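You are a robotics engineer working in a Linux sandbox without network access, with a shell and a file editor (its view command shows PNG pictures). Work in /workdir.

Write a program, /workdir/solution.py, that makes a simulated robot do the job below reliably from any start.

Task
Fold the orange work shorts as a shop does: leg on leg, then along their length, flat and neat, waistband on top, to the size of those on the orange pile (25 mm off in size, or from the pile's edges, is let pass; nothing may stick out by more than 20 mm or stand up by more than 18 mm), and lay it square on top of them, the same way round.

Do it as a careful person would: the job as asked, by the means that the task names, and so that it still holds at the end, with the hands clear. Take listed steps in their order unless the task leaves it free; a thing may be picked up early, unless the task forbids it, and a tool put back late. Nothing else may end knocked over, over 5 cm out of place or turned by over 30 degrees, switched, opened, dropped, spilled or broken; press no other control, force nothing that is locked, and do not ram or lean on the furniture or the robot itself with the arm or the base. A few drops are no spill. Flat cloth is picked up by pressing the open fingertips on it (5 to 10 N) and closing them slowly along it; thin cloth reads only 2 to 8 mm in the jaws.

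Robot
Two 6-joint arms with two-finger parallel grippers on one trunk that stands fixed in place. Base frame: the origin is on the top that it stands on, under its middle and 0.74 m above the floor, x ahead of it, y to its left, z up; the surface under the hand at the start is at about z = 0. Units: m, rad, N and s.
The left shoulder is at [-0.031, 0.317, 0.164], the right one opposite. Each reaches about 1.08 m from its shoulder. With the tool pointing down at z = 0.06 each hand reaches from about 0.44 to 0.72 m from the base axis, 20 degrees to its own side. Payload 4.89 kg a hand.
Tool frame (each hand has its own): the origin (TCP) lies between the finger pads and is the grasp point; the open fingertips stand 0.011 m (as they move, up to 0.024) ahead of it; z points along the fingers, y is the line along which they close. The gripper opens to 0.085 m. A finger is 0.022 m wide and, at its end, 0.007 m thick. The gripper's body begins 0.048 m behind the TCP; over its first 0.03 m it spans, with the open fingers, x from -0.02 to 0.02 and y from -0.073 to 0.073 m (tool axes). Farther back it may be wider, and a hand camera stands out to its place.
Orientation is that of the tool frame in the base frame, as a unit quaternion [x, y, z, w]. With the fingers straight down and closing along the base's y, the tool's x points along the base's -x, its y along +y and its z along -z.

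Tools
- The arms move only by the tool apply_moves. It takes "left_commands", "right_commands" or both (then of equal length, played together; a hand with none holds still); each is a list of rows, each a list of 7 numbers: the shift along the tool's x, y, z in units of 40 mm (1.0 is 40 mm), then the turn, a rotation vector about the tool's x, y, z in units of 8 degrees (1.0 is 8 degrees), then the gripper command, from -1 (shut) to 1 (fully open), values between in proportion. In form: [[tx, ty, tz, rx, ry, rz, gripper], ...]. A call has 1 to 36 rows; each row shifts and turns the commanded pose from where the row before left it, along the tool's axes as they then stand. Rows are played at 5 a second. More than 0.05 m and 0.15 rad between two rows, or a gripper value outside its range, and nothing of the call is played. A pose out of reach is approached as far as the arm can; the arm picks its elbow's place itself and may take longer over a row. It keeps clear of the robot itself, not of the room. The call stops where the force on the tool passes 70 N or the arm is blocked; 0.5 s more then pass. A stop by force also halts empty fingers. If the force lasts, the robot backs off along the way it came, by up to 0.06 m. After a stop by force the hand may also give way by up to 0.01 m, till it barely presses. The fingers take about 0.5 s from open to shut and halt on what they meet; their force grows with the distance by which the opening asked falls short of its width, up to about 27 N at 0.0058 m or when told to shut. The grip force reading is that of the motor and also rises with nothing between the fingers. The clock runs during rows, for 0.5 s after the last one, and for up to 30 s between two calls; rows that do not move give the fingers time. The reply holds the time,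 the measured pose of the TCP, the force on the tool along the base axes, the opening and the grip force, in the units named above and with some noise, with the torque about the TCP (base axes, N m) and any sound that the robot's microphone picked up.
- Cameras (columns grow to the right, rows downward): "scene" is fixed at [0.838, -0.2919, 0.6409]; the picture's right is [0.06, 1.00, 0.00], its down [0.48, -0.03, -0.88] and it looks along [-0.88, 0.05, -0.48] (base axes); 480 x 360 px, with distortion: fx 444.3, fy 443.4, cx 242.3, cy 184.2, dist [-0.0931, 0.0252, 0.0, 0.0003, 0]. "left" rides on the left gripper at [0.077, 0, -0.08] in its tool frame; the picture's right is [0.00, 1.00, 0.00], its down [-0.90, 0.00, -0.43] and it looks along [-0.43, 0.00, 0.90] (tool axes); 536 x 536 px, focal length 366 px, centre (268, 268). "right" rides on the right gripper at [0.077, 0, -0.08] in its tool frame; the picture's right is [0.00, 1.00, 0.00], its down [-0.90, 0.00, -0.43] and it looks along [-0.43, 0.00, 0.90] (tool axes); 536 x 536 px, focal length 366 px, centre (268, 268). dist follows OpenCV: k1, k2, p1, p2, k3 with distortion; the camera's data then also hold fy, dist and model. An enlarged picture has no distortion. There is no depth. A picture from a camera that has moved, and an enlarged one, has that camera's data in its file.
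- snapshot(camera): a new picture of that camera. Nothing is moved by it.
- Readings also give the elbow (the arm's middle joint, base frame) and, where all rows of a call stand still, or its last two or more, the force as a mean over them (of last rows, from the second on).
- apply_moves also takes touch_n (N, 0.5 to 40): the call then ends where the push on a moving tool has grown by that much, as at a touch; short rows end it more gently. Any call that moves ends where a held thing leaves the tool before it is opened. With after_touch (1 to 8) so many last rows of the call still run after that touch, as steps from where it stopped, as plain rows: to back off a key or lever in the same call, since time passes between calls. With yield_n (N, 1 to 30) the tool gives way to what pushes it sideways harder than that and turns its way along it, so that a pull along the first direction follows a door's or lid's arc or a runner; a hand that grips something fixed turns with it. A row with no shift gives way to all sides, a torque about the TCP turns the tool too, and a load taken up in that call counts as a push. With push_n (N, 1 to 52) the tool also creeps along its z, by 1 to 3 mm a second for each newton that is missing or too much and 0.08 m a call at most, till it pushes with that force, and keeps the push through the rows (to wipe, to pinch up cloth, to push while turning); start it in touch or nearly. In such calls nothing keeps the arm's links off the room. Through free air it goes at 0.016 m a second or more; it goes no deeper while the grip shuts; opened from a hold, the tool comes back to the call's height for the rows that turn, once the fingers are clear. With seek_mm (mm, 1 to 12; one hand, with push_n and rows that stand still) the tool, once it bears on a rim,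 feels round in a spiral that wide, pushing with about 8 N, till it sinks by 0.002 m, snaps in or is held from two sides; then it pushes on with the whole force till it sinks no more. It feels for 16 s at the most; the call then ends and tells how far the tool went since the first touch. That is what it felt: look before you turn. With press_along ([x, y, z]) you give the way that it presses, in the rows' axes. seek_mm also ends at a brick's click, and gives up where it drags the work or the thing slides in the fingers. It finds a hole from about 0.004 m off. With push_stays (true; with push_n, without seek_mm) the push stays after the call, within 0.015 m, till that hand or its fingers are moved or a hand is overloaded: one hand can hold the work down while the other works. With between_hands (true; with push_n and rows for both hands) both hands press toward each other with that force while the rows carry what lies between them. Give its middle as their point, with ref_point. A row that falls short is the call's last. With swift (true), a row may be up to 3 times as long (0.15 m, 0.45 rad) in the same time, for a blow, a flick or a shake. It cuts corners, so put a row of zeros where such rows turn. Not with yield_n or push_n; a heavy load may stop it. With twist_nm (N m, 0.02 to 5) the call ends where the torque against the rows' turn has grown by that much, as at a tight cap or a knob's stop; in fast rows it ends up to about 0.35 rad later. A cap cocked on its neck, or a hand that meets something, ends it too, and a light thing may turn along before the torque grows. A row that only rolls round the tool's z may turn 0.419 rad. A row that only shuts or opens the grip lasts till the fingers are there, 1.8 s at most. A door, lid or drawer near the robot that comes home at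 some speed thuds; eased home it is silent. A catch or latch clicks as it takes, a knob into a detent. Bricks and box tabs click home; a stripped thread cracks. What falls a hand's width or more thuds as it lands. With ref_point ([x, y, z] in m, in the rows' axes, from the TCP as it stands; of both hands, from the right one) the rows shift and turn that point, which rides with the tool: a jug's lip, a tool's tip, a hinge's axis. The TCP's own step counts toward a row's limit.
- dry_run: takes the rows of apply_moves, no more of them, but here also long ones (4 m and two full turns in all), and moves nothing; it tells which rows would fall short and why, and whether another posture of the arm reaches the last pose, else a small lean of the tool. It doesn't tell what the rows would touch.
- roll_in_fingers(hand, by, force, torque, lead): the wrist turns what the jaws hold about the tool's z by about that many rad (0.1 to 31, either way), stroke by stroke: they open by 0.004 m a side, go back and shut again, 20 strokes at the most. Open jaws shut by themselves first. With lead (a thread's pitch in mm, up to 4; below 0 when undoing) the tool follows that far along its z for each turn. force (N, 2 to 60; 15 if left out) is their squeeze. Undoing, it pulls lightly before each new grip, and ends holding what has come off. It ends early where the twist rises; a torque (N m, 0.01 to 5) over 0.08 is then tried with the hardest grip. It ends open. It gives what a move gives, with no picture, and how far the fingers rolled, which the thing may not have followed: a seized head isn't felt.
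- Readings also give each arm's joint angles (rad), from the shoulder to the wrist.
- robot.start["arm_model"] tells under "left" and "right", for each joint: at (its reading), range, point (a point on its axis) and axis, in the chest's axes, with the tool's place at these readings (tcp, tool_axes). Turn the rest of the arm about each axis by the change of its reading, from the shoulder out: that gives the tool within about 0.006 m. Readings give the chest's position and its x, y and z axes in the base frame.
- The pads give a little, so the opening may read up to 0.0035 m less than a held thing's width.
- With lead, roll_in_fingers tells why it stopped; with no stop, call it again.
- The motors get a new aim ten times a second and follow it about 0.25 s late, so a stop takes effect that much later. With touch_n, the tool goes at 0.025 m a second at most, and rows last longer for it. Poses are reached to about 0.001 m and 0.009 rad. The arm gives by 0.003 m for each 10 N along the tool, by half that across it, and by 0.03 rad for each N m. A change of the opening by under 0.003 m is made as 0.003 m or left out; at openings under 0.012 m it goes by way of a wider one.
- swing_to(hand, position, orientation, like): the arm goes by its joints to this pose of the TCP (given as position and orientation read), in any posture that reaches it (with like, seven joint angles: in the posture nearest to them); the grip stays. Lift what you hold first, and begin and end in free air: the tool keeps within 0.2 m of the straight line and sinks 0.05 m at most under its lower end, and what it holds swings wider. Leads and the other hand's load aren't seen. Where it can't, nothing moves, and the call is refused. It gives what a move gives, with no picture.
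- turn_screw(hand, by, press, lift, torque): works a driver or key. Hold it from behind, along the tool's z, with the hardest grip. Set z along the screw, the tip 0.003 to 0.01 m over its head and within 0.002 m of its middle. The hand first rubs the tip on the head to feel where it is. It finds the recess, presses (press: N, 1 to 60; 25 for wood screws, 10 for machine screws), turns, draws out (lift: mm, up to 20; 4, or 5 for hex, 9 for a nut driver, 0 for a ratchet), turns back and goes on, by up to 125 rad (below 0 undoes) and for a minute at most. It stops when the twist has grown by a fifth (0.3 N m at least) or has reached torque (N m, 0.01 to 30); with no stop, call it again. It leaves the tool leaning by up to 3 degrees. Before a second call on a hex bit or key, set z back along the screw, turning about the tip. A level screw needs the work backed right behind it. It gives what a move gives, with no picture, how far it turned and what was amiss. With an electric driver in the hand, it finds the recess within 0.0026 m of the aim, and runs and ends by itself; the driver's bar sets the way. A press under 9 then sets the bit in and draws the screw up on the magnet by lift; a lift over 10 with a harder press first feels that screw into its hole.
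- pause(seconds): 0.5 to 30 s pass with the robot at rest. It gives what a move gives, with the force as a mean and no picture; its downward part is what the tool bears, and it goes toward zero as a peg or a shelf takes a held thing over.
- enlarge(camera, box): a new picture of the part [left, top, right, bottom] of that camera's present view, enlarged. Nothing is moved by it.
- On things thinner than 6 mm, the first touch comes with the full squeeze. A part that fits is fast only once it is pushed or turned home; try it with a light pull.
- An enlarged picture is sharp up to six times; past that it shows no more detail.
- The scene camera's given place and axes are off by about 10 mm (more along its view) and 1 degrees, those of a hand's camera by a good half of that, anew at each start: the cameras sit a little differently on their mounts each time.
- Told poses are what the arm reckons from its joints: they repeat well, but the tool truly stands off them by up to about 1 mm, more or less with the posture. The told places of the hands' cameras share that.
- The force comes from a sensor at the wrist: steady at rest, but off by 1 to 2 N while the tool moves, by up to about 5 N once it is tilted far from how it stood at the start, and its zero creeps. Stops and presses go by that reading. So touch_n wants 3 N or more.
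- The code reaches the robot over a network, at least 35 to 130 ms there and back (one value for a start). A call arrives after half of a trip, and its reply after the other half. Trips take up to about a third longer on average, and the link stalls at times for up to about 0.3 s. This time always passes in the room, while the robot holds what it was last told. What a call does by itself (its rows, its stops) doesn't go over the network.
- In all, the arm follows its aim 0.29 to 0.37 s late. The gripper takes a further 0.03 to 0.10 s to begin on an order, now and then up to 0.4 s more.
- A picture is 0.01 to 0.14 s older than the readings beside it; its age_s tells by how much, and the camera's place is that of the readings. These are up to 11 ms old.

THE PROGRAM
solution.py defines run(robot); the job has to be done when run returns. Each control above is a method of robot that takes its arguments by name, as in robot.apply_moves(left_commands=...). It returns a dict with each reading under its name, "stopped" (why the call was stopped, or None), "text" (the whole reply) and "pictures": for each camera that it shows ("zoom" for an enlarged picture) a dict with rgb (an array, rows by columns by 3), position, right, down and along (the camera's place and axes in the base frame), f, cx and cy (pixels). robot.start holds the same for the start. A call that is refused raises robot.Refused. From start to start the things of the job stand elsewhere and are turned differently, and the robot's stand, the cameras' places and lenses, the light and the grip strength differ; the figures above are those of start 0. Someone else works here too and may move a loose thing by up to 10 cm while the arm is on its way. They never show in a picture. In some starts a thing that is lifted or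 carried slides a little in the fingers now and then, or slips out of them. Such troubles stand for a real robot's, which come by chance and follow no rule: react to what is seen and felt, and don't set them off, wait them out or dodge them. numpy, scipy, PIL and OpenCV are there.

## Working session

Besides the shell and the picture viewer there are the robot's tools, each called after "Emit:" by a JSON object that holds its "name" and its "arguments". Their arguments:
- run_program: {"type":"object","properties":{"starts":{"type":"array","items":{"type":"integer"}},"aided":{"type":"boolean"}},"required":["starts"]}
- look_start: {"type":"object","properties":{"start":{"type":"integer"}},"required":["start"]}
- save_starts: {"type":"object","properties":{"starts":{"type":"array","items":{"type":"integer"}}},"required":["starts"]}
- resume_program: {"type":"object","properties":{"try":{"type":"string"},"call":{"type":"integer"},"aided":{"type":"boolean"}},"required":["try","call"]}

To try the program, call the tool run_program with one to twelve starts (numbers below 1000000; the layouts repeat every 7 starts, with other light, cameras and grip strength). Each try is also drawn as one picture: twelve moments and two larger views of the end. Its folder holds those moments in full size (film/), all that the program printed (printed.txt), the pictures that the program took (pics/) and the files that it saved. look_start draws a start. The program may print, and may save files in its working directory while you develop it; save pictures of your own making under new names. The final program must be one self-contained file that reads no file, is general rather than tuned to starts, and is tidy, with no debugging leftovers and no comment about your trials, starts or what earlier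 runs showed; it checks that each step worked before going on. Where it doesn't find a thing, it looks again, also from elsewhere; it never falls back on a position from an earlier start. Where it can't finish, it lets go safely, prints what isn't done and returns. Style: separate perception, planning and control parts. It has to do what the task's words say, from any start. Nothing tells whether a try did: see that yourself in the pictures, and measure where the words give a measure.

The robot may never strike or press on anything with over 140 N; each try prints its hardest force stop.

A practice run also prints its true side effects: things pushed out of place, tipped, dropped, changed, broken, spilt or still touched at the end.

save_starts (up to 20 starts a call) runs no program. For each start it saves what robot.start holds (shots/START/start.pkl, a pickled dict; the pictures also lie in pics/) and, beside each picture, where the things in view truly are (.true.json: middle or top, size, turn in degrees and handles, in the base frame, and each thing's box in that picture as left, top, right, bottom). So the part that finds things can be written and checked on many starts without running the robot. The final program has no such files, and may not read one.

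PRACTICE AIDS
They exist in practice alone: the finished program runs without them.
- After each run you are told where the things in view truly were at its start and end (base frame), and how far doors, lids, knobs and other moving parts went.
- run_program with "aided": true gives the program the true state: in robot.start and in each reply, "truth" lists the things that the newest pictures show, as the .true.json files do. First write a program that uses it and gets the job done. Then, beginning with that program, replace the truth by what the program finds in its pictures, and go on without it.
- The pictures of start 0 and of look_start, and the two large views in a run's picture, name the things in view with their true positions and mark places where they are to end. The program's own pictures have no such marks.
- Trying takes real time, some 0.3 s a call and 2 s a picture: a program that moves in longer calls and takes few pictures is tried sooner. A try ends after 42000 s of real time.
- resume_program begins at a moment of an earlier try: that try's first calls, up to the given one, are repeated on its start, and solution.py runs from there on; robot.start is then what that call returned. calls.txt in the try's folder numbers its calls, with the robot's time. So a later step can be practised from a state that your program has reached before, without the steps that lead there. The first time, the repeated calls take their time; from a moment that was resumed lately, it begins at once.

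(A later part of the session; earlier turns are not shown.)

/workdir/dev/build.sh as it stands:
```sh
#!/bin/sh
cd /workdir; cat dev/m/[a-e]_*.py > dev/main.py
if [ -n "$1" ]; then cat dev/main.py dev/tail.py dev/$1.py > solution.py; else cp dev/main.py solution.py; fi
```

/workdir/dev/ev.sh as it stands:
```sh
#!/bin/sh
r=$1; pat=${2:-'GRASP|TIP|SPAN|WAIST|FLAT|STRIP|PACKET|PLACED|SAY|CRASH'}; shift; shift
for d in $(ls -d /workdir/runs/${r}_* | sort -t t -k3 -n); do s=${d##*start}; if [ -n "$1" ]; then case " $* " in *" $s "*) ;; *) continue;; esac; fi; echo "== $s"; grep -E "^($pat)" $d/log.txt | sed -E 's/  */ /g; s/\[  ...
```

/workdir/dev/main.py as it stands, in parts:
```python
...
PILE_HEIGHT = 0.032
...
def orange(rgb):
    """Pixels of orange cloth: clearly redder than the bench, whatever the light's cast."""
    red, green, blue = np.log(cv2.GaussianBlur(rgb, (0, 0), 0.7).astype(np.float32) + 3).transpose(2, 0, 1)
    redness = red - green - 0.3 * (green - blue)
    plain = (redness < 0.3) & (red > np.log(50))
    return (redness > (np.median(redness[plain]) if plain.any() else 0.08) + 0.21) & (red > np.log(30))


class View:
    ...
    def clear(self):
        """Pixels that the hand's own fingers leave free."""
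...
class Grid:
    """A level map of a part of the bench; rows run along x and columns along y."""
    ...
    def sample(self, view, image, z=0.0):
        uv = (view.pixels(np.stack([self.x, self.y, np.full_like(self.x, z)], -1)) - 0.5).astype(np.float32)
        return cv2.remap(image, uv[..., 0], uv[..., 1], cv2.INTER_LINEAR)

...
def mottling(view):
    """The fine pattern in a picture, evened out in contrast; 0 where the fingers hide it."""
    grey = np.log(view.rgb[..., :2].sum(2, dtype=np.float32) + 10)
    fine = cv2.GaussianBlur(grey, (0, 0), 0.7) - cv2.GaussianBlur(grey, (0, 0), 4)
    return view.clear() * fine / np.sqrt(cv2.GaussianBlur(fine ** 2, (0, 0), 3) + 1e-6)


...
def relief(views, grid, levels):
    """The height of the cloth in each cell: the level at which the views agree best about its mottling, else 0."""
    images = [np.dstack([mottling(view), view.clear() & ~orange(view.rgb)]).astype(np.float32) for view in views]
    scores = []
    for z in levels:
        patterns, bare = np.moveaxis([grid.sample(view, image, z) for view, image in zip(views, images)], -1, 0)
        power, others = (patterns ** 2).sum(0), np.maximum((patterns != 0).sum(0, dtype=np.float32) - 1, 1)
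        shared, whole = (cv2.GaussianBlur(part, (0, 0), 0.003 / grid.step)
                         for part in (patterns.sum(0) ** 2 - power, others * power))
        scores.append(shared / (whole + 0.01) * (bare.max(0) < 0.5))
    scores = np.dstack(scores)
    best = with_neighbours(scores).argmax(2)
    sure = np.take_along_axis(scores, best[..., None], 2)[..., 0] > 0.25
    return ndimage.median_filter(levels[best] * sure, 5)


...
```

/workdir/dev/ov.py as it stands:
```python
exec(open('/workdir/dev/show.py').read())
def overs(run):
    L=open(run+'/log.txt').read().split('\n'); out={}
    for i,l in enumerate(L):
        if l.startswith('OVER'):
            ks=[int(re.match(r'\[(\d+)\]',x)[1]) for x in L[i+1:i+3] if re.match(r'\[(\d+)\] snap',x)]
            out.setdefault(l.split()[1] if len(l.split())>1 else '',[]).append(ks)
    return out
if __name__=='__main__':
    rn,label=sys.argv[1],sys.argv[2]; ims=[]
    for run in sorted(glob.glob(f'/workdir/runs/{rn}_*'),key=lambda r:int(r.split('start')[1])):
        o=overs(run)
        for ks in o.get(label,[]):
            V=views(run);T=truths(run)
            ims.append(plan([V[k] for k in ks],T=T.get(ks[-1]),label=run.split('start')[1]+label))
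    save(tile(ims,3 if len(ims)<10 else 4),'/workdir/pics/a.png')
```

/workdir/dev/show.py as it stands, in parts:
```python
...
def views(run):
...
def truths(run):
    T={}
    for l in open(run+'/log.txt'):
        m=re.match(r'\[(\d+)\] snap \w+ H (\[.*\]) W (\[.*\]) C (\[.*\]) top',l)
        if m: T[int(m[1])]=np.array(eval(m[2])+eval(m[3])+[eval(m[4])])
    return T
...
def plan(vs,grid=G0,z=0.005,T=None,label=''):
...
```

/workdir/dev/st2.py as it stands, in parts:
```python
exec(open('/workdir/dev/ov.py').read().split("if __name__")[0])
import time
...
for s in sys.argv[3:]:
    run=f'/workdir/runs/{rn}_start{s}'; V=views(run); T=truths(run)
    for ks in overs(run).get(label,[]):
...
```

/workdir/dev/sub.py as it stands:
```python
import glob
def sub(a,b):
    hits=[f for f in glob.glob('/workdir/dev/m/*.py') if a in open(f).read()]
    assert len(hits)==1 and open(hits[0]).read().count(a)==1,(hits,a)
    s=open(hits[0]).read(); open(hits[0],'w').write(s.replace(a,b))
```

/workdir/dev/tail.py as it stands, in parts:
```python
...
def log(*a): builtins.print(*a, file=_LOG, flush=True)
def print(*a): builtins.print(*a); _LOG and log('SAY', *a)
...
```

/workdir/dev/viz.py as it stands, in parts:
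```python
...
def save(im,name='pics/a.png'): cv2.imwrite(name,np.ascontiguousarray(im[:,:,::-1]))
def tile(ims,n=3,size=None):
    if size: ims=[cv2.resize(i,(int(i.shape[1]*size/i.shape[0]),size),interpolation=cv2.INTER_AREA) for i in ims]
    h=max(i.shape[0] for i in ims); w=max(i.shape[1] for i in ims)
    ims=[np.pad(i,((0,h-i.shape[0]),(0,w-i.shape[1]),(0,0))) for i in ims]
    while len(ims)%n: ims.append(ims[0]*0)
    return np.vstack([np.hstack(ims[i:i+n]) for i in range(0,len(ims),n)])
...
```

Emit:
{"name": "run_program", "arguments": {"starts": [120,121,122,123,124,125,126,127,128,129,130,131], "aided": true}}

```text
start 120: the simulator could not run this start; take another

start 121: the program ran to its end; ended at 334 s after 157 calls; force stops 0; side effects: none; picture: runs/020_start121/film.png
truly, at the start (base frame, m): orange work shorts middle [0.077, -0.173, 0.03], its own corners (two of the hem, then the upper outer ends) [[0.02, -0.175, 0.001], [0.109, -0.068, 0.002], [0.053, -0.143, 0.029], [0.187, -0.122, 0.002]], the middle of its top edge [0.156, -0.108, 0.002], 22% lying open
truly, at the end (base frame, m): orange work shorts middle [0.118, -0.672, 0.041], its own corners (two of the hem, then the upper outer ends) [[0.186, -0.823, 0.034], [0.24, -0.803, 0.043], [0.277, -0.676, 0.039], [0.277, -0.689, 0.057]], the middle of its top edge [0.239, -0.506, 0.045], 32% lying open
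Taking the job up again: the left hand fell short
The shorts lie folded on the pile.

start 122: the program ran to its end; ended at 174 s after 81 calls; force stops 0; side effects: none; picture: runs/020_start122/film.png
truly, at the start (base frame, m): orange work shorts middle [0.077, -0.173, 0.03], its own corners (two of the hem, then the upper outer ends) [[0.02, -0.175, 0.001], [0.109, -0.068, 0.002], [0.053, -0.143, 0.029], [0.187, -0.122, 0.002]], the middle of its top edge [0.156, -0.108, 0.002], 22% lying open
truly, at the end (base frame, m): orange work shorts middle [0.29, -0.02, 0.009], its own corners (two of the hem, then the upper outer ends) [[0.081, 0.244, 0.001], [0.243, -0.319, 0.012], [0.395, -0.188, 0.001], [0.487, 0.113, 0.003]], the middle of its top edge [0.404, -0.027, 0.001], 68% lying open
Not done: the shorts are not folded on the pile, because the shorts could not be laid flat in time.

start 123: the program ran to its end; ended at 208 s after 97 calls; force stops 0; side effects: none; picture: runs/020_start123/film.png
truly, at the start (base frame, m): orange work shorts middle [0.077, -0.173, 0.03], its own corners (two of the hem, then the upper outer ends) [[0.02, -0.175, 0.001], [0.109, -0.068, 0.002], [0.053, -0.143, 0.029], [0.187, -0.122, 0.002]], the middle of its top edge [0.156, -0.108, 0.002], 22% lying open; folded orange shorts middle [0.206, -0.673, 0.024], turned -77.0 degrees; folded orange shorts middle [0.192, -0.682, 0.008], turned -79.0 degrees
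truly, at the end (base frame, m): orange work shorts middle [0.177, -0.051, 0.017], its own corners (two of the hem, then the upper outer ends) [[0.108, 0.281, 0.001], [0.346, -0.223, 0.015], [0.088, -0.306, 0.012], [0.288, -0.02, 0.001]], the middle of its top edge [0.161, -0.166, 0.001], 38% lying open
Not done: the shorts are not folded on the pile, because the shorts could not be laid flat in time.

start 124: the program ran to its end; ended at 327 s after 157 calls; force stops 0; side effects: none; picture: runs/020_start124/film.png
truly, at the start (base frame, m): orange work shorts middle [0.077, -0.173, 0.03], its own corners (two of the hem, then the upper outer ends) [[0.02, -0.175, 0.001], [0.109, -0.068, 0.002], [0.053, -0.143, 0.029], [0.187, -0.122, 0.002]], the middle of its top edge [0.156, -0.108, 0.002], 22% lying open; folded orange shorts middle [0.132, -0.688, 0.024], turned -77.0 degrees; folded orange shorts middle [0.117, -0.696, 0.008], turned -79.0 degrees
truly, at the end (base frame, m): orange work shorts middle [0.114, -0.677, 0.041], its own corners (two of the hem, then the upper outer ends) [[0.237, -0.799, 0.047], [0.173, -0.813, 0.034], [0.268, -0.684, 0.043], [0.27, -0.655, 0.034]], the middle of its top edge [0.214, -0.503, 0.046], 32% lying open
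The shorts lie folded on the pile.

start 125: the program ran to its end; ended at 192 s after 85 calls; force stops 0; side effects: none; picture: runs/020_start125/film.png
truly, at the start (base frame, m): orange work shorts middle [0.077, -0.173, 0.03], its own corners (two of the hem, then the upper outer ends) [[0.02, -0.175, 0.001], [0.109, -0.068, 0.002], [0.053, -0.143, 0.029], [0.187, -0.122, 0.002]], the middle of its top edge [0.156, -0.108, 0.002], 22% lying open
truly, at the end (base frame, m): orange work shorts middle [0.268, 0.005, 0.008], its own corners (two of the hem, then the upper outer ends) [[0.156, 0.326, 0.011], [0.211, -0.314, 0.012], [0.466, -0.179, 0.01], [0.464, 0.173, 0.017]], the middle of its top edge [0.466, 0.004, 0.002], 66% lying open
Not done: the shorts are not folded on the pile, because the shorts could not be laid flat in time.

start 126: the program ran to its end; ended at 193 s after 89 calls; force stops 0; side effects: none; picture: runs/020_start126/film.png
truly, at the start (base frame, m): orange work shorts middle [0.077, -0.173, 0.03], its own corners (two of the hem, then the upper outer ends) [[0.02, -0.175, 0.001], [0.109, -0.068, 0.002], [0.053, -0.143, 0.029], [0.187, -0.122, 0.002]], the middle of its top edge [0.156, -0.108, 0.002], 22% lying open; folded orange shorts middle [0.207, -0.688, 0.024], turned -84.0 degrees; folded orange shorts middle [0.19, -0.699, 0.008], turned -86.0 degrees
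truly, at the end (base frame, m): orange work shorts middle [0.237, -0.003, 0.011], its own corners (two of the hem, then the upper outer ends) [[0.208, 0.267, 0.013], [0.191, -0.247, 0.005], [0.434, -0.185, 0.01], [0.432, 0.168, 0.02]], the middle of its top edge [0.442, -0.006, 0.002], 63% lying open
Not done: the shorts are not folded on the pile, because the shorts could not be laid flat in time.

start 127: the simulator could not run this start; take another

start 128: the program ran to its end; ended at 197 s after 98 calls; force stops 0; side effects: none; picture: runs/020_start128/film.png
truly, at the start (base frame, m): orange work shorts middle [0.077, -0.173, 0.03], its own corners (two of the hem, then the upper outer ends) [[0.02, -0.175, 0.001], [0.109, -0.068, 0.002], [0.053, -0.143, 0.029], [0.187, -0.122, 0.002]], the middle of its top edge [0.156, -0.108, 0.002], 22% lying open
truly, at the end (base frame, m): orange work shorts middle [0.398, 0.264, 0.04], its own corners (two of the hem, then the upper outer ends) [[0.366, 0.322, 0.017], [0.343, 0.394, 0.003], [0.516, 0.333, 0.002], [0.32, 0.228, 0.001]], the middle of its top edge [0.465, 0.177, 0.001], 19% lying open
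Taking the job up again: a ply slid out of the fingers
Not done: the shorts are not folded on the pile, because the shorts could not be laid flat in time.

start 129: the program ran to its end; ended at 323 s after 155 calls; force stops 0; side effects: none; picture: runs/020_start129/film.png
truly, at the start (base frame, m): orange work shorts middle [0.077, -0.173, 0.03], its own corners (two of the hem, then the upper outer ends) [[0.02, -0.175, 0.001], [0.109, -0.068, 0.002], [0.053, -0.143, 0.029], [0.187, -0.122, 0.002]], the middle of its top edge [0.156, -0.108, 0.002], 22% lying open
truly, at the end (base frame, m): orange work shorts middle [0.096, -0.692, 0.041], its own corners (two of the hem, then the upper outer ends) [[0.172, -0.851, 0.042], [0.116, -0.833, 0.034], [0.238, -0.764, 0.037], [0.255, -0.728, 0.037]], the middle of its top edge [0.257, -0.591, 0.048], 32% lying open
Taking the job up again: the left hand fell short
The shorts lie folded on the pile.

start 130: the program ran to its end; ended at 391 s after 175 calls; force stops 0; side effects: none; picture: runs/020_start130/film.png
truly, at the start (base frame, m): orange work shorts middle [0.077, -0.173, 0.03], its own corners (two of the hem, then the upper outer ends) [[0.02, -0.175, 0.001], [0.109, -0.068, 0.002], [0.053, -0.143, 0.029], [0.187, -0.122, 0.002]], the middle of its top edge [0.156, -0.108, 0.002], 22% lying open; folded orange shorts middle [0.206, -0.673, 0.024], turned -77.0 degrees; folded orange shorts middle [0.192, -0.682, 0.008], turned -79.0 degrees
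truly, at the end (base frame, m): orange work shorts middle [0.184, -0.67, 0.041], its own corners (two of the hem, then the upper outer ends) [[0.318, -0.802, 0.041], [0.264, -0.806, 0.034], [0.336, -0.658, 0.056], [0.348, -0.681, 0.041]], the middle of its top edge [0.295, -0.503, 0.037], 33% lying open; folded orange shorts middle [0.213, -0.682, 0.024], turned -71.0 degrees
The shorts lie folded on the pile.

start 131: the program ran to its end; ended at 179 s after 84 calls; force stops 0; side effects: none; picture: runs/020_start131/film.png
truly, at the start (base frame, m): orange work shorts middle [0.077, -0.173, 0.03], its own corners (two of the hem, then the upper outer ends) [[0.02, -0.175, 0.001], [0.109, -0.068, 0.002], [0.053, -0.143, 0.029], [0.187, -0.122, 0.002]], the middle of its top edge [0.156, -0.108, 0.002], 22% lying open
truly, at the end (base frame, m): orange work shorts middle [0.214, -0.05, 0.014], its own corners (two of the hem, then the upper outer ends) [[0.163, 0.32, 0.009], [0.439, -0.146, 0.024], [0.206, -0.333, 0.007], [0.268, -0.072, 0.012]], the middle of its top edge [0.169, -0.2, 0.011], 48% lying open
Taking the job up again: stopped in row 24 (left hand): the held thing left the tool; the commanded pose is now the measured one
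Taking the job up again: the cloth left the right hand
Not done: the shorts are not folded on the pile, because the shorts could not be laid flat in time.
```

```bash
cd /workdir; W=135 dev/ev.sh 020 'GRASP|TIP|SPAN|WAIST|FLAT|SAY|CRASH' | sed -E 's/ from \[[^]]*\]//'
```

```text
== 121
WAIST None None None
GRASP right [.174 -.156] .051
TIP [.43 -.161] L .50 H1 .007 H0 .18
TIP [.337 .131] L .71 H0 .009 W3 .108
SPAN .63
WAIST None None None
GRASP right [.412 .088] .156
TIP [.224 -.201] L .50 H0 .011 H1 .077
SAY Taking the job up again: the left hand fell short
WAIST None None None
GRASP right [.238 -.246] .068
TIP [.377 -.096] L .57 H1 .01 W2 .055
TIP [.319 .123] L .72 H0 .008 W3 .084
SPAN .63
WAIST [.484 -.018] 176.9 None .368
SPAN .352
FLAT [.1 -.01] .7 .011 lack [. . .002 .006 .003 .005 .004 .008 .011 .008 .014 .002] crotch .28 top .026 Wz [.011 .009]
SAY The shorts lie folded on the pile.
== 122
WAIST None None None
GRASP right [.18 -.162] .051
TIP [.451 -.153] L .51 H1 .007 H0 .208
TIP [.43 .143] L .70 H0 .006 W3 .236
SPAN .63
WAIST [.459 -.038] 176.6 None .370
SPAN .366
FLAT [.107 .005] -1.7 .019 lack [-.008 -.001 .007 . .01 .001 .014 .006 .019 .009 .023 .005] crotch .279 top .041 Wz [.007 .012]
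WAIST [.106 .004] -1.5 .279 .370
SPAN .37
FLAT [.111 . ] -1.1 .051 lack [-.014 -.002 -.001 .003 .019 .001 .036 -. .051 .004 .042 .345] crotch .285 top .046 Wz [.011 .016]
WAIST [.111 -.002] -1.1 .285 .380
GRASP right [.412 .088] .202
TIP [.334 -.319] L .35 H0 .014 W2 .051
TIP [.311 -.123] L .39 H0 .007 W2 .081
TIP [.275 .139] L .71 W2 .001 H1 .06
SPAN .63
WAIST None None None
GRASP right [.21 -.008] .105
TIP [.404 -.381] L .28 H0 .007 H1 .067
TIP [.398 -.117] L .32 H0 .008 H1 .077
TIP [.329 .087] L .75 H1 .007 W2 .113
SPAN .63
FLAT [.069 -.175] 39.0 inf lack [-.027 .25 .001 .248 . .015 .015 -.049 .065 -.002 .166 .111] crotch .227 top .042 Wz [.001 .003]
SAY Not done: the shorts are not folded on the pile, because the shorts could not be laid flat in time.
== 123
WAIST None None None
GRASP right [.174 -.156] .051
TIP [.424 -.153] L .51 H1 .006 H0 .194
TIP [.345 .115] L .73 H0 .008 W3 .152
SPAN .63
WAIST None None None
GRASP right [.412 .088] .163
TIP [.334 -.149] L .52 H0 .003 H1 .088
TIP [.374 .139] L .70 W2 .006 H1 .016
SPAN .63
WAIST None None None
GRASP right [.21 -.008] .082
TIP [.397 -.369] L .29 H0 .01 H1 .071
TIP [.42 -.113] L .33 H0 .007 H1 .057
TIP [.37 .147] L .69 W2 .004 H1 .042
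SPAN .63
WAIST None None None
GRASP right [.396 -.094] .117
TIP [.407 -.084] L .58 H0 .01 W3 .111
TIP [.453 .185] L .66 H1 .043 W2 .141
TIP [.436 -.263] L .58 H0 .03 W3 .219
TIP [.441 -.079] L .64 H0 .029 W3 .243
TIP [.437 .232] L .61 W2 .118 H1 .124
TIP [.403 -.281] L .56 H0 .002 W3 .19
TIP [.376 -.119] L .58 H0 .03 W3 .209
SPAN .579
SAY Not done: the shorts are not folded on the pile, because the shorts could not be laid flat in time.
== 124
WAIST None None None
GRASP right [.172 -.156] .05
TIP [.411 -.153] L .51 H1 .007 H0 .219
TIP [.285 .157] L .69 H0 .008 W3 .106
SPAN .63
FLAT [.067 -.165] 42.7 inf lack [.003 .179 -. .221 .002 .193 .004 .033 .037 -.042 .156 .119] crotch .207 top .045 Wz [.009 .002]
WAIST [.485 .002] 180.1 .287 .350
SPAN .342
FLAT [.099 .01 ] -2.5 .021 lack [-.001 .017 .007 .007 .009 .005 .011 .002 .021 .003 .073 -.009] crotch .277 top .034 Wz [.008 .013]
WAIST None None None
GRASP right [.412 .088] .208
TIP [.435 -.301] L .36 H0 .015 W2 .053
TIP [.459 -.099] L .40 H0 .01 W2 .102
TIP [.28 .133] L .72 H1 .005 W2 .109
SPAN .63
FLAT [.055 -.144] 37.4 inf lack [.004 .209 -.001 .231 .003 -.092 .002 -.065 .004 -.002 .154 .12 ] crotch .213 top .04 Wz [.009 .025]
WAIST [.493 .003] 180.1 .288 .352
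SPAN .37
FLAT [.098 -.006] -.4 .008 lack [-.001 -.002 -.001 -.001 .001 .001 .001 .005 .001 .008 .041 .014] crotch .278 top .036 Wz [.009 .006]
SAY The shorts lie folded on the pile.
== 125
WAIST None None None
GRASP right [.176 -.158] .05
TIP [.412 -.149] L .51 H1 .009 H0 .203
TIP [.284 .153] L .70 H0 .015 W3 .057
SPAN .63
WAIST [.462 -.043] 175.6 None .359
SPAN .35
FLAT [.097 -.005] 1.3 .021 lack [.013 .002 -. .002 .003 .001 -. -. .01 .003 .012 .052] crotch .265 top .036 Wz [.007 .009]
WAIST None None None
GRASP right [.412 .088] .208
TIP [.332 -.331] L .34 W3 .003 W2 .078
TIP [.361 -.113] L .37 W3 .007 H0 .068
TIP [.44 .224] L .62 H1 .006 H0 .267
TIP [.248 -.155] L .70 H0 .008 W3 .203
SPAN .63
FLAT [.048 -.156] 43.6 inf lack [-.001 .223 .005 .245 .004 .237 -.001 .005 .011 -.004 .132 .124] crotch .223 top .049 Wz [.016 .011]
WAIST [.479 .034] 183.4 .285 .358
SPAN .351
FLAT [.093 .036] -5.6 .033 lack [.002 .009 -.002 .002 .004 .012 -. -.002 .004 .01 .004 .346] crotch .253 top .041 Wz [.014 .023]
WAIST None None None
GRASP right [.21 -.008] .202
TIP [.385 -.219] L .44 H0 .008 H1 .168
TIP [.366 .127] L .71 H1 .006 W2 .064
SPAN .629
SAY Not done: the shorts are not folded on the pile, because the shorts could not be laid flat in time.
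== 126
WAIST None None None
GRASP right [.178 -.158] .051
TIP [.427 -.155] L .51 H1 .007 H0 .18
TIP [.414 .109] L .73 H0 .009 W3 .091
SPAN .63
WAIST [.48 -.018] 178.2 .286 .358
SPAN .34
FLAT [.1 -.01] -1.0 .06 lack [.009 .008 .014 .001 .031 .001 .044 -.002 .06 .005 .073 -.004] crotch .266 top .042 Wz [.007 .014]
WAIST None None None
GRASP right [.412 .088] .198
TIP [.4 -.307] L .35 H0 .01 W2 .069
TIP [.4 -.121] L .37 H0 .011 W2 .07
TIP [.248 .145] L .71 H1 .009 W2 .193
SPAN .63
WAIST None None None
GRASP right [.242 -.022] .164
TIP [.398 -.367] L .29 W3 .111 H0 .145
TIP [.383 -.115] L .33 W3 .119 H1 .163
TIP [.328 .347] L .50 H1 .123 W2 .203
TIP [.274 .057] L .60 H1 .008 W2 .23
TIP [.317 -.229] L .62 H0 .069 W3 .242
TIP [.362 .223] L .62 H1 .006 W2 .159
TIP [.382 -.191] L .65 H0 .024 W3 .184
SPAN .63
SAY Not done: the shorts are not folded on the pile, because the shorts could not be laid flat in time.
== 128
WAIST None None None
GRASP right [.182 -.162] .051
TIP [.413 -.139] L .52 H1 .008 H0 .231
TIP [.332 .147] L .69 H0 .01 W3 .085
SPAN .63
WAIST [.488 .014] 184.0 .286 .367
SPAN .351
FLAT [.094 -.01 ] .1 .014 lack [.001 -.002 . .002 .001 .001 .003 .007 .009 .012 .005 .009] crotch .272 top .031 Wz [.005 .007]
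SAY Taking the job up again: a ply slid out of the fingers
SAY Not done: the shorts are not folded on the pile, because the shorts could not be laid flat in time.
== 129
WAIST None None None
GRASP right [.174 -.156] .051
TIP [.414 -.151] L .51 H1 .005 H0 .208
TIP [.323 .125] L .72 H0 .009 W3 .112
SPAN .63
WAIST [.472 -.002] 182.2 .288 .366
SPAN .352
SAY Taking the job up again: the left hand fell short
FLAT [.08 -.063] 6.5 inf lack [-.031 .001 -.016 .001 -.001 .006 -.006 -.006 .004 . .289 .289] crotch .229 top .034 Wz [.03 .027]
WAIST None None None
GRASP right [.412 .088] .195
TIP [.395 -.215] L .44 H0 .005 W3 .058
TIP [.241 .115] L .74 H1 .008 W2 .172
SPAN .63
FLAT [.05 .148] -36.7 inf lack [.215 -.011 .251 .003 .043 .004 -.002 -.001 -.014 -.002 .111 .133] crotch .223 top .044 Wz [.01 .013]
WAIST [.501 -. ] 180.8 .282 .348
SPAN .352
FLAT [.104 -.015] -1.2 .018 lack [. -.005 . -. .001 .001 -. .004 .007 .006 .034 .061] crotch .268 top .032 Wz [.014 .01 ]
SAY The shorts lie folded on the pile.
== 130
WAIST None None None
GRASP right [.178 -.158] .051
TIP [.412 -.145] L .51 H1 .006 H0 .195
TIP [.251 .156] L .70 H0 .04 W3 .099
SPAN .63
WAIST [.474 -.013] 181.4 .287 .362
SPAN .353
FLAT [.096 -.02 ] 2.1 .036 lack [.011 .001 . .005 .007 .003 .022 .001 .036 .001 .067 -. ] crotch .276 top .033 Wz [.017 .005]
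WAIST [.096 -.022] 2.6 .275 .350
SPAN .359
FLAT [.088 -. ] 1.2 .03 lack [-.002 .004 -.017 .001 .005 .001 .018 . .03 .003 .044 .004] crotch .275 top .031 Wz [.011 .01 ]
WAIST [.09 -.001] -1.0 .274 .360
GRASP right [.412 .088] .208
TIP [.458 -.351] L .31 H0 .013 W2 .121
TIP [.383 -.065] L .39 H0 .004 W2 .062
TIP [.38 .167] L .67 W2 .002 H1 .114
TIP [.405 -.217] L .62 H0 .007 H1 .243
TIP [.402 .117] L .72 H1 .006 W2 .071
SPAN .63
FLAT [.04 -.147] 36.1 inf lack [-.011 .261 . .231 .002 .046 .003 -.034 .005 .054 .143 .106] crotch .222 top .06 Wz [.011 .01 ]
WAIST [.487 -.004] 178.1 .287 .368
SPAN .365
FLAT [.096 -.01 ] -.8 .016 lack [.004 . .004 .002 .006 .004 -.005 .007 .007 .006 .097 .001] crotch .27 top .03 Wz [.004 .011]
SAY The shorts lie folded on the pile.
== 131
WAIST None None None
GRASP right [.188 -.168] .051
TIP [.431 -.143] L .52 H1 .006 H0 .199
TIP [.36 .147] L .69 H0 .005 W3 .086
SPAN .63
WAIST [.484 -.004] 182.8 .287 .364
SPAN .351
SAY Taking the job up again: stopped in row 24 (left hand): the held thing left the tool; the commanded pose is now the measured one
FLAT [.099 -.034] -.5 .029 lack [-.002 .008 .019 .001 .021 .001 .025 .005 .029 .002 .037 -.011] crotch .28 top .028 Wz [.01 .012]
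WAIST [.099 -.034] -.6 .280 .354
SAY Taking the job up again: the cloth left the right hand
WAIST None None None
GRASP right [.412 .088] .038
TIP [.422 -.411] L .25 H0 .123 W2 .175
TIP [.393 -.135] L .31 H0 .112 W3 .211
TIP [.35 .361] L .48 W2 .007 H1 .111
TIP [.43 .123] L .50 H1 .082 W2 .131
TIP [.413 -.313] L .52 H0 .007 W3 .41
TIP [.399 -.097] L .57 H0 .007 W3 .444
TIP [.39 .165] L .67 W2 .005 H1 .132
TIP [.297 -.225] L .62 H0 .015 H1 .248
SPAN .63
SAY Not done: the shorts are not folded on the pile, because the shorts could not be laid flat in time.
```

```bash
cd /workdir && W=250 dev/ev.sh 020 'STRIP|PACKET|PLACED|RELIEF|BUMPS' 121 124 128 129 130; grep -h ^END runs/020_start{121,124,129,130}/log.txt | grep -o "top_z': [0-9.]*"; ls runs/020_start120 runs/020_start127
```

```text
== 121
STRIP True [.098 -.007] .4 excess [-.006 -.006 -.004 -. -. .002] [-.002 -.008] [.292 .476] H,W,C [.277 .466 .29 .48 .166 .004 .173 .014 .003 .001] z [.03 .002 .007 .032 .016] top .041 open .47 box [.044 .467 .29 .48 .174 .004 .003 .001]
STRIP True [.101 -.012] 1.2 excess [.002 .005 .001 .001 .001 .001] [-.002 -.005] [.292 .477] H,W,C [.276 .467 .289 .481 .171 .003 .184 .012 .002 -.002] z [.03 .002 .007 .024 .009] top .034 open .48 box [.043 .465 .289 .481 .179 .004 .002 -.002]
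PACKET True [.227 .273] -89.8 [-.003 -.001] [.295 .277] H,W,C [.281 .111 .291 .07 .172 . .18 .006 . -. ] z [.001 .009 .009 .034 .017] top .045 open .3 box [.284 .259 .291 .07 . -. .001 .256]
RELIEF max .087 median .049 top .079
BUMPS [.353 -.205] top .079 spots [.049 .233 .081 .305 .169 .081 .305 .139 .081 .259 .257 .074 .076 .249 .074 .022 .248 .074 .307 .205 .072 .229 .256 .069]
RELIEF max .082 median .049 top .066
BUMPS [.353 -.205] top .066 spots [.307 .154 .069 .259 .263 .065 .035 .249 .065 .229 .265 .061 .074 .257 .061 .318 -.001 .061 .321 -.031 .061 .316 .31 .06 ]
RELIEF max .085 median .049 top .064
BUMPS [.353 -.205] top .064 spots [.31 .13 .068 .041 .248 .06 .186 .011 .06 .124 .258 .057 .076 .248 .057 .166 .265 .056 .316 .251 .056 .104 .234 .056]
RELIEF max .064 median .048 top .06
BUMPS [.353 -.205] top .06 spots [.309 .104 .065 .308 .154 .061 .316 -.016 .061 .028 .252 .058 .316 .019 .058 .316 .307 .057 .07 .243 .057 .189 .01 .057]
PLACED .013 [.001 -.007] [.301 .281] H,W,C [.298 .12 .293 .063 .179 -.004 .193 -. .005 -.009] z [.034 .043 .039 .056 .047] top .06 open .32 box [.005 -.009 -. .252 .277 .278 .293 .063]
== 124
STRIP True [.098 .001] -1.3 excess [.002 .005 .005 .005 .001 -.018] [-.003 -.004] [.292 .466] H,W,C [.261 .429 .25 .432 .18 .014 .166 .008 .006 .004] z [.002 .061 .013 .002 .016] top .064 open .46 box [.06 .465 .291 .432 .185 .011 .006 .004]
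STRIP True [.099 -.004] -.6 excess [.008 .008 .007 .004 -.001 -.015] [-.001 -.002] [.291 .466] H,W,C [.261 .431 .25 .433 .183 .014 .17 .009 .005 .002] z [.002 .061 .01 .002 .009] top .064 open .47 box [.059 .464 .291 .434 .189 .01 .005 .002]
PACKET True [.218 .271] -88.1 [-.006 -.003] [.299 .28 ] H,W,C [.292 .08 .274 .156 .187 .005 .169 .003 .005 . ] z [.014 .001 .022 .002 .012] top .041 open .3 box [.28 .275 .292 .08 .005 . .001 .251]
RELIEF max .079 median .049 top .076
BUMPS [.334 -.202] top .076 spots [.311 .137 .08 .027 .241 .075 .306 .188 .075 .291 .331 .071 .057 .248 .071 .261 .259 .069 .086 .255 .068 .117 .258 .061]
RELIEF max .088 median .049 top .066
BUMPS [.334 -.202] top .066 spots [.308 .193 .071 .316 .136 .071 .338 -.009 .071 .009 .242 .066 .335 .027 .066 .296 .335 .065 .299 .293 .063 .041 .255 .061]
RELIEF max .088 median .049 top .065
BUMPS [.334 -.202] top .065 spots [.306 .215 .069 .314 .138 .069 .298 .335 .063 .311 .178 .063 .265 .264 .061 .033 .258 .06 .011 .237 .06 .062 .262 .057]
RELIEF max .073 median .049 top .065
BUMPS [.334 -.202] top .065 spots [.296 .335 .068 .342 -.01 .068 .337 .023 .066 .26 .267 .063 .033 .255 .061 .334 .06 .061 .063 .259 .057 .004 .247 .057]
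PLACED .01 [-.004 -.01 ] [.302 .277] H,W,C [.293 .071 .283 .136 .198 .006 .17 -.009 .008 -.009] z [.047 .034 .044 .034 .047] top .065 open .32 box [.293 .071 .008 -.009 -.002 .244 .284 .267]
== 128
STRIP True [.091 -.012] 2.1 excess [-.003 -.01 -.011 -.011 -.019 -.014] [-.003 -.013] [.276 .483] H,W,C [.258 .431 .258 .484 .167 .012 .17 .018 .003 -.003] z [.005 .002 .005 .035 .013] top .045 open .45 box [.013 .449 .27 .482 .177 .013 .003 -.003]
STRIP True [.091 -.014] .8 excess [.001 .002 -.002 -.003 -.01 -.002] [-.003 -.009] [.288 .477] H,W,C [.27 .425 .271 .478 .17 .008 .183 .01 .002 -.004] z [.005 .002 .005 .02 .007] top .041 open .47 box [.026 .448 .283 .476 .183 .01 .002 -.004]
PACKET True [.224 .271] -89.0 [-.008 -.003] [.292 .28 ] H,W,C [.274 .104 .289 .049 .167 .005 .182 .009 . -.002] z [.002 .012 .005 .031 .015] top .045 open .3 box [.294 .055 . -.002 .002 .252 .274 .266]
== 129
STRIP True [.103 -.012] -1.1 excess [.004 -.003 -.005 -.006 -.004 -.013] [-.002 -.004] [.285 .462] H,W,C [.232 .376 .27 .454 .183 .016 .162 -.003 .018 .006] z [.001 .02 .003 .008 .024] top .033 open .46 box [.056 .456 .279 .45 .172 -.003 .006 .004]
STRIP True [.103 -.014] -1.5 excess [.006 .008 .003 . .002 -.01 ] [-.002 -.005] [.29 .462] H,W,C [.237 .374 .275 .452 .183 .013 .164 -.003 .018 .007] z [.001 .02 .002 .009 .017] top .032 open .46 box [.061 .456 .284 .448 .174 -.003 .003 .005]
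PACKET True [.229 .282] -91.3 [-.003 -.003] [.293 .284] H,W,C [.291 .072 .27 .14 .185 .002 .161 -.006 .014 .004] z [.006 .002 .006 .006 .018] top .043 open .31 box [.273 .278 .291 .072 -.001 .004 .003 .258]
RELIEF max .09 median .051 top .075
BUMPS [.34 -.205] top .075 spots [.306 .187 .077 .31 .157 .077 .044 .251 .074 .264 .263 .072 .014 .246 .071 .074 .242 .068 .235 .253 .068 .317 .128 .068]
RELIEF max .091 median .048 top .06
BUMPS [.34 -.205] top .06 spots [.315 .141 .065 .342 -.014 .061 .24 .265 .058 .311 .18 .058 .3 .319 .057 .051 .261 .057 .028 .242 .057 .269 .273 .056]
RELIEF max .085 median .049 top .058
BUMPS [.34 -.205] top .058 spots [.31 .166 .063 .333 .039 .063 .315 .137 .061 .338 .01 .061 .348 -.019 .061 .048 .261 .058 .3 .315 .057 .046 .114 .057]
RELIEF max .09 median .048 top .059
BUMPS [.34 -.205] top .059 spots [.298 .334 .061 .311 .182 .061 .315 .152 .061 .342 -.014 .061 .021 .259 .058 .337 .031 .058 .303 .294 .057 .047 .122 .057]
PLACED .014 [-.001 -.014] [.294 .28 ] H,W,C [.29 .062 .275 .118 .201 .002 .164 -.016 .026 -.008] z [.042 .034 .037 .037 .048] top .059 open .32 box [.29 .062 .007 -.008 .015 .266 .279 .275]
== 130
STRIP True [.088 -.016] -2.4 excess [.007 .004 .008 .01 .011 .019] [-.002 -.005] [.309 .468] H,W,C [.31 .464 .29 .443 .16 .001 .183 .004 .005 .003] z [.012 .028 .029 .008 .007] top .035 open .48 box [.068 .461 .31 .464 .192 .006 .005 .003]
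STRIP True [.091 -.023] -1.4 excess [.011 .009 .011 .011 .013 .021] [-.002 -.004] [.31 .468] H,W,C [.309 .467 .29 .445 .166 -.001 .189 .003 .008 .001] z [.012 .028 .023 .008 .003] top .035 open .48 box [.067 .46 .309 .467 .198 .005 .008 .001]
PACKET True [.243 .291] -92.4 [-.002 -.005] [.304 .282] H,W,C [.304 .074 .289 .116 .157 .007 .188 .002 .002 .008] z [.004 .002 .039 .01 .006] top .041 open .32 box [.304 .074 .002 .008 .008 .272 .282 .268]
RELIEF max .091 median .051 top .07
BUMPS [.35 -.201] top .07 spots [.309 .135 .072 .224 .269 .068 .254 .26 .068 .056 .263 .066 .167 .016 .066 .319 -.007 .066 .314 .302 .065 .315 .272 .065]
RELIEF max .085 median .049 top .064
BUMPS [.35 -.201] top .064 spots [.31 .143 .068 .31 .11 .066 .319 -.037 .066 .316 .302 .061 .316 .026 .061 .168 .017 .061 .249 .271 .06 .06 .266 .058]
RELIEF max .087 median .049 top .059
BUMPS [.35 -.201] top .059 spots [.309 .198 .063 .31 .15 .063 .321 -.037 .063 .317 .309 .058 .319 .28 .058 .32 .024 .058 .021 .261 .057 .17 .016 .057]
RELIEF max .085 median .049 top .059
BUMPS [.35 -.201] top .059 spots [.321 -.037 .063 .316 .302 .061 .312 .117 .061 .021 .261 .058 .317 .024 .058 .17 .017 .057 .134 .266 .056 .315 .258 .056]
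PLACED .017 [-.004 -.009] [.304 .285] H,W,C [.303 .067 .289 .12 .173 .006 .197 .001 .011 -.005] z [.041 .034 .055 .041 .038] top .059 open .32 box [.011 -.005 -.002 .265 .275 .275 .303 .067]
top_z': 0.06
top_z': 
top_z': 0.066
top_z': 
top_z': 0.058
top_z': 
top_z': 0.059
top_z': ls: cannot access 'runs/020_start120': No such file or directory
ls: cannot access 'runs/020_start127': No such file or directory
```

```bash
cd /workdir && cat > dev/rel.py <<'E'
exec(open('/workdir/dev/ov.py').read().split("if __name__")[0])
def scans(run):
    L=open(run+'/log.txt').read().split('\n'); out=[]
    for i,l in enumerate(L):
        if l=='SCAN':
            ks=[]; j=i+1
            while j<len(L) and not L[j].startswith('BUMPS'):
                m=re.match(r'\[(\d+)\] snap',L[j]); j+=1
                if m: ks.append(int(m[1]))
            if j<len(L):
                m=re.match(r'BUMPS \[(.*?)\] top (\S+)',L[j]); out.append((ks,np.array(m[1].split(),float),float(m[2]) if m[2]!='None' else np.nan))
    return out
if __name__=='__main__':
  rn=sys.argv[1]; ims=[]; cols=0
  for s in sys.argv[2:]:
    run=f'/workdir/runs/{rn}_start{s}'; V=views(run); T=truths(run); S=scans(run); cols=len(S)+1
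    for ks,xy,top in S:
        vs=[V[k] for k in ks]
        grid=Grid(xy[0]-0.18,xy[0]+0.18,xy[1]-0.2,xy[1]+0.2,0.0015); H=relief(vs,grid,PILE_HEIGHT+np.arange(-0.005,0.06,0.0015))
        im=cv2.applyColorMap(np.clip((H-0.032)/0.045*255,0,255).astype(np.uint8),cv2.COLORMAP_TURBO)[...,::-1].copy(); im=cv2.resize(im,None,fx=1.3,fy=1.3)
        cv2.putText(im,f'{s} top {top} max {H.max():.3f}',(3,12),0,0.45,(255,255,255),1); ims.append(im); print(s,top,round(H.max(),4))
    ims.append(cv2.resize(plan(vs,grid,0.05,T=T.get(ks[-1])),None,fx=1.3,fy=1.3))
  save(tile(ims,int(os.environ.get('C',cols))),'/workdir/pics/a.png')
E
python3 dev/rel.py 020 121 124 129 130 >/dev/null
```

```text
(no output)
```

View /workdir/pics/a.png

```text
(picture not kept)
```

```bash
cd /workdir && python3 - <<'E'
exec(open('/workdir/dev/sub.py').read())
sub('''    images = [np.dstack([mottling(view), view.clear() & ~orange(view.rgb)]).astype(np.float32) for view in views]
    scores = []
    for z in levels:
        patterns, bare = np.moveaxis([grid.sample(view, image, z) for view, image in zip(views, images)], -1, 0)
        power, others = (patterns ** 2).sum(0), np.maximum((patterns != 0).sum(0, dtype=np.float32) - 1, 1)
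        shared, whole = (cv2.GaussianBlur(part, (0, 0), 0.003 / grid.step)
                         for part in (patterns.sum(0) ** 2 - power, others * power))
        scores.append(shared / (whole + 0.01) * (bare.max(0) < 0.5))
''','''    images = [np.float32(view.clear()[..., None] * np.dstack([mottling(view), orange(view.rgb), ~orange(view.rgb)]))
              for view in views]
    scores = []
    for z in levels:
        layers = [grid.sample(view, image, z) for view, image in zip(views, images)]
        pattern, cloth, bare = np.moveaxis(sum(layers), -1, 0)
        power = sum(layer[..., 0] ** 2 for layer in layers)
        shared, whole = (cv2.GaussianBlur(part, (0, 0), 0.003 / grid.step)
                         for part in (pattern ** 2 - power, np.maximum(cloth + bare - 1, 1) * power))
        scores.append(shared / (whole + 0.01) * (cloth > 1.9) * (bare < 0.5))
''')
sub('''    """The fine pattern in a picture, evened out in contrast; 0 where the fingers hide it."""''','''    """The fine pattern in a picture, evened out in contrast."""''')
sub('''    return view.clear() * fine / np.sqrt''','''    return fine / np.sqrt''')
sub('''[..., 0] > 0.25
''','''[..., 0] > 0.15
''')
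E
sh dev/build.sh v20; python3 dev/rel.py 020 121 124 129 130 | paste - - - -
```

```text
121 0.079 0.081	121 0.066 0.0645	121 0.064 0.06	121 0.06 0.06
124 0.076 0.075	124 0.066 0.066	124 0.065 0.0615	124 0.065 0.063
129 0.075 0.0735	129 0.06 0.0585	129 0.058 0.0585	129 0.059 0.0585
130 0.07 0.0675	130 0.064 0.0615	130 0.059 0.057	130 0.059 0.0585
```

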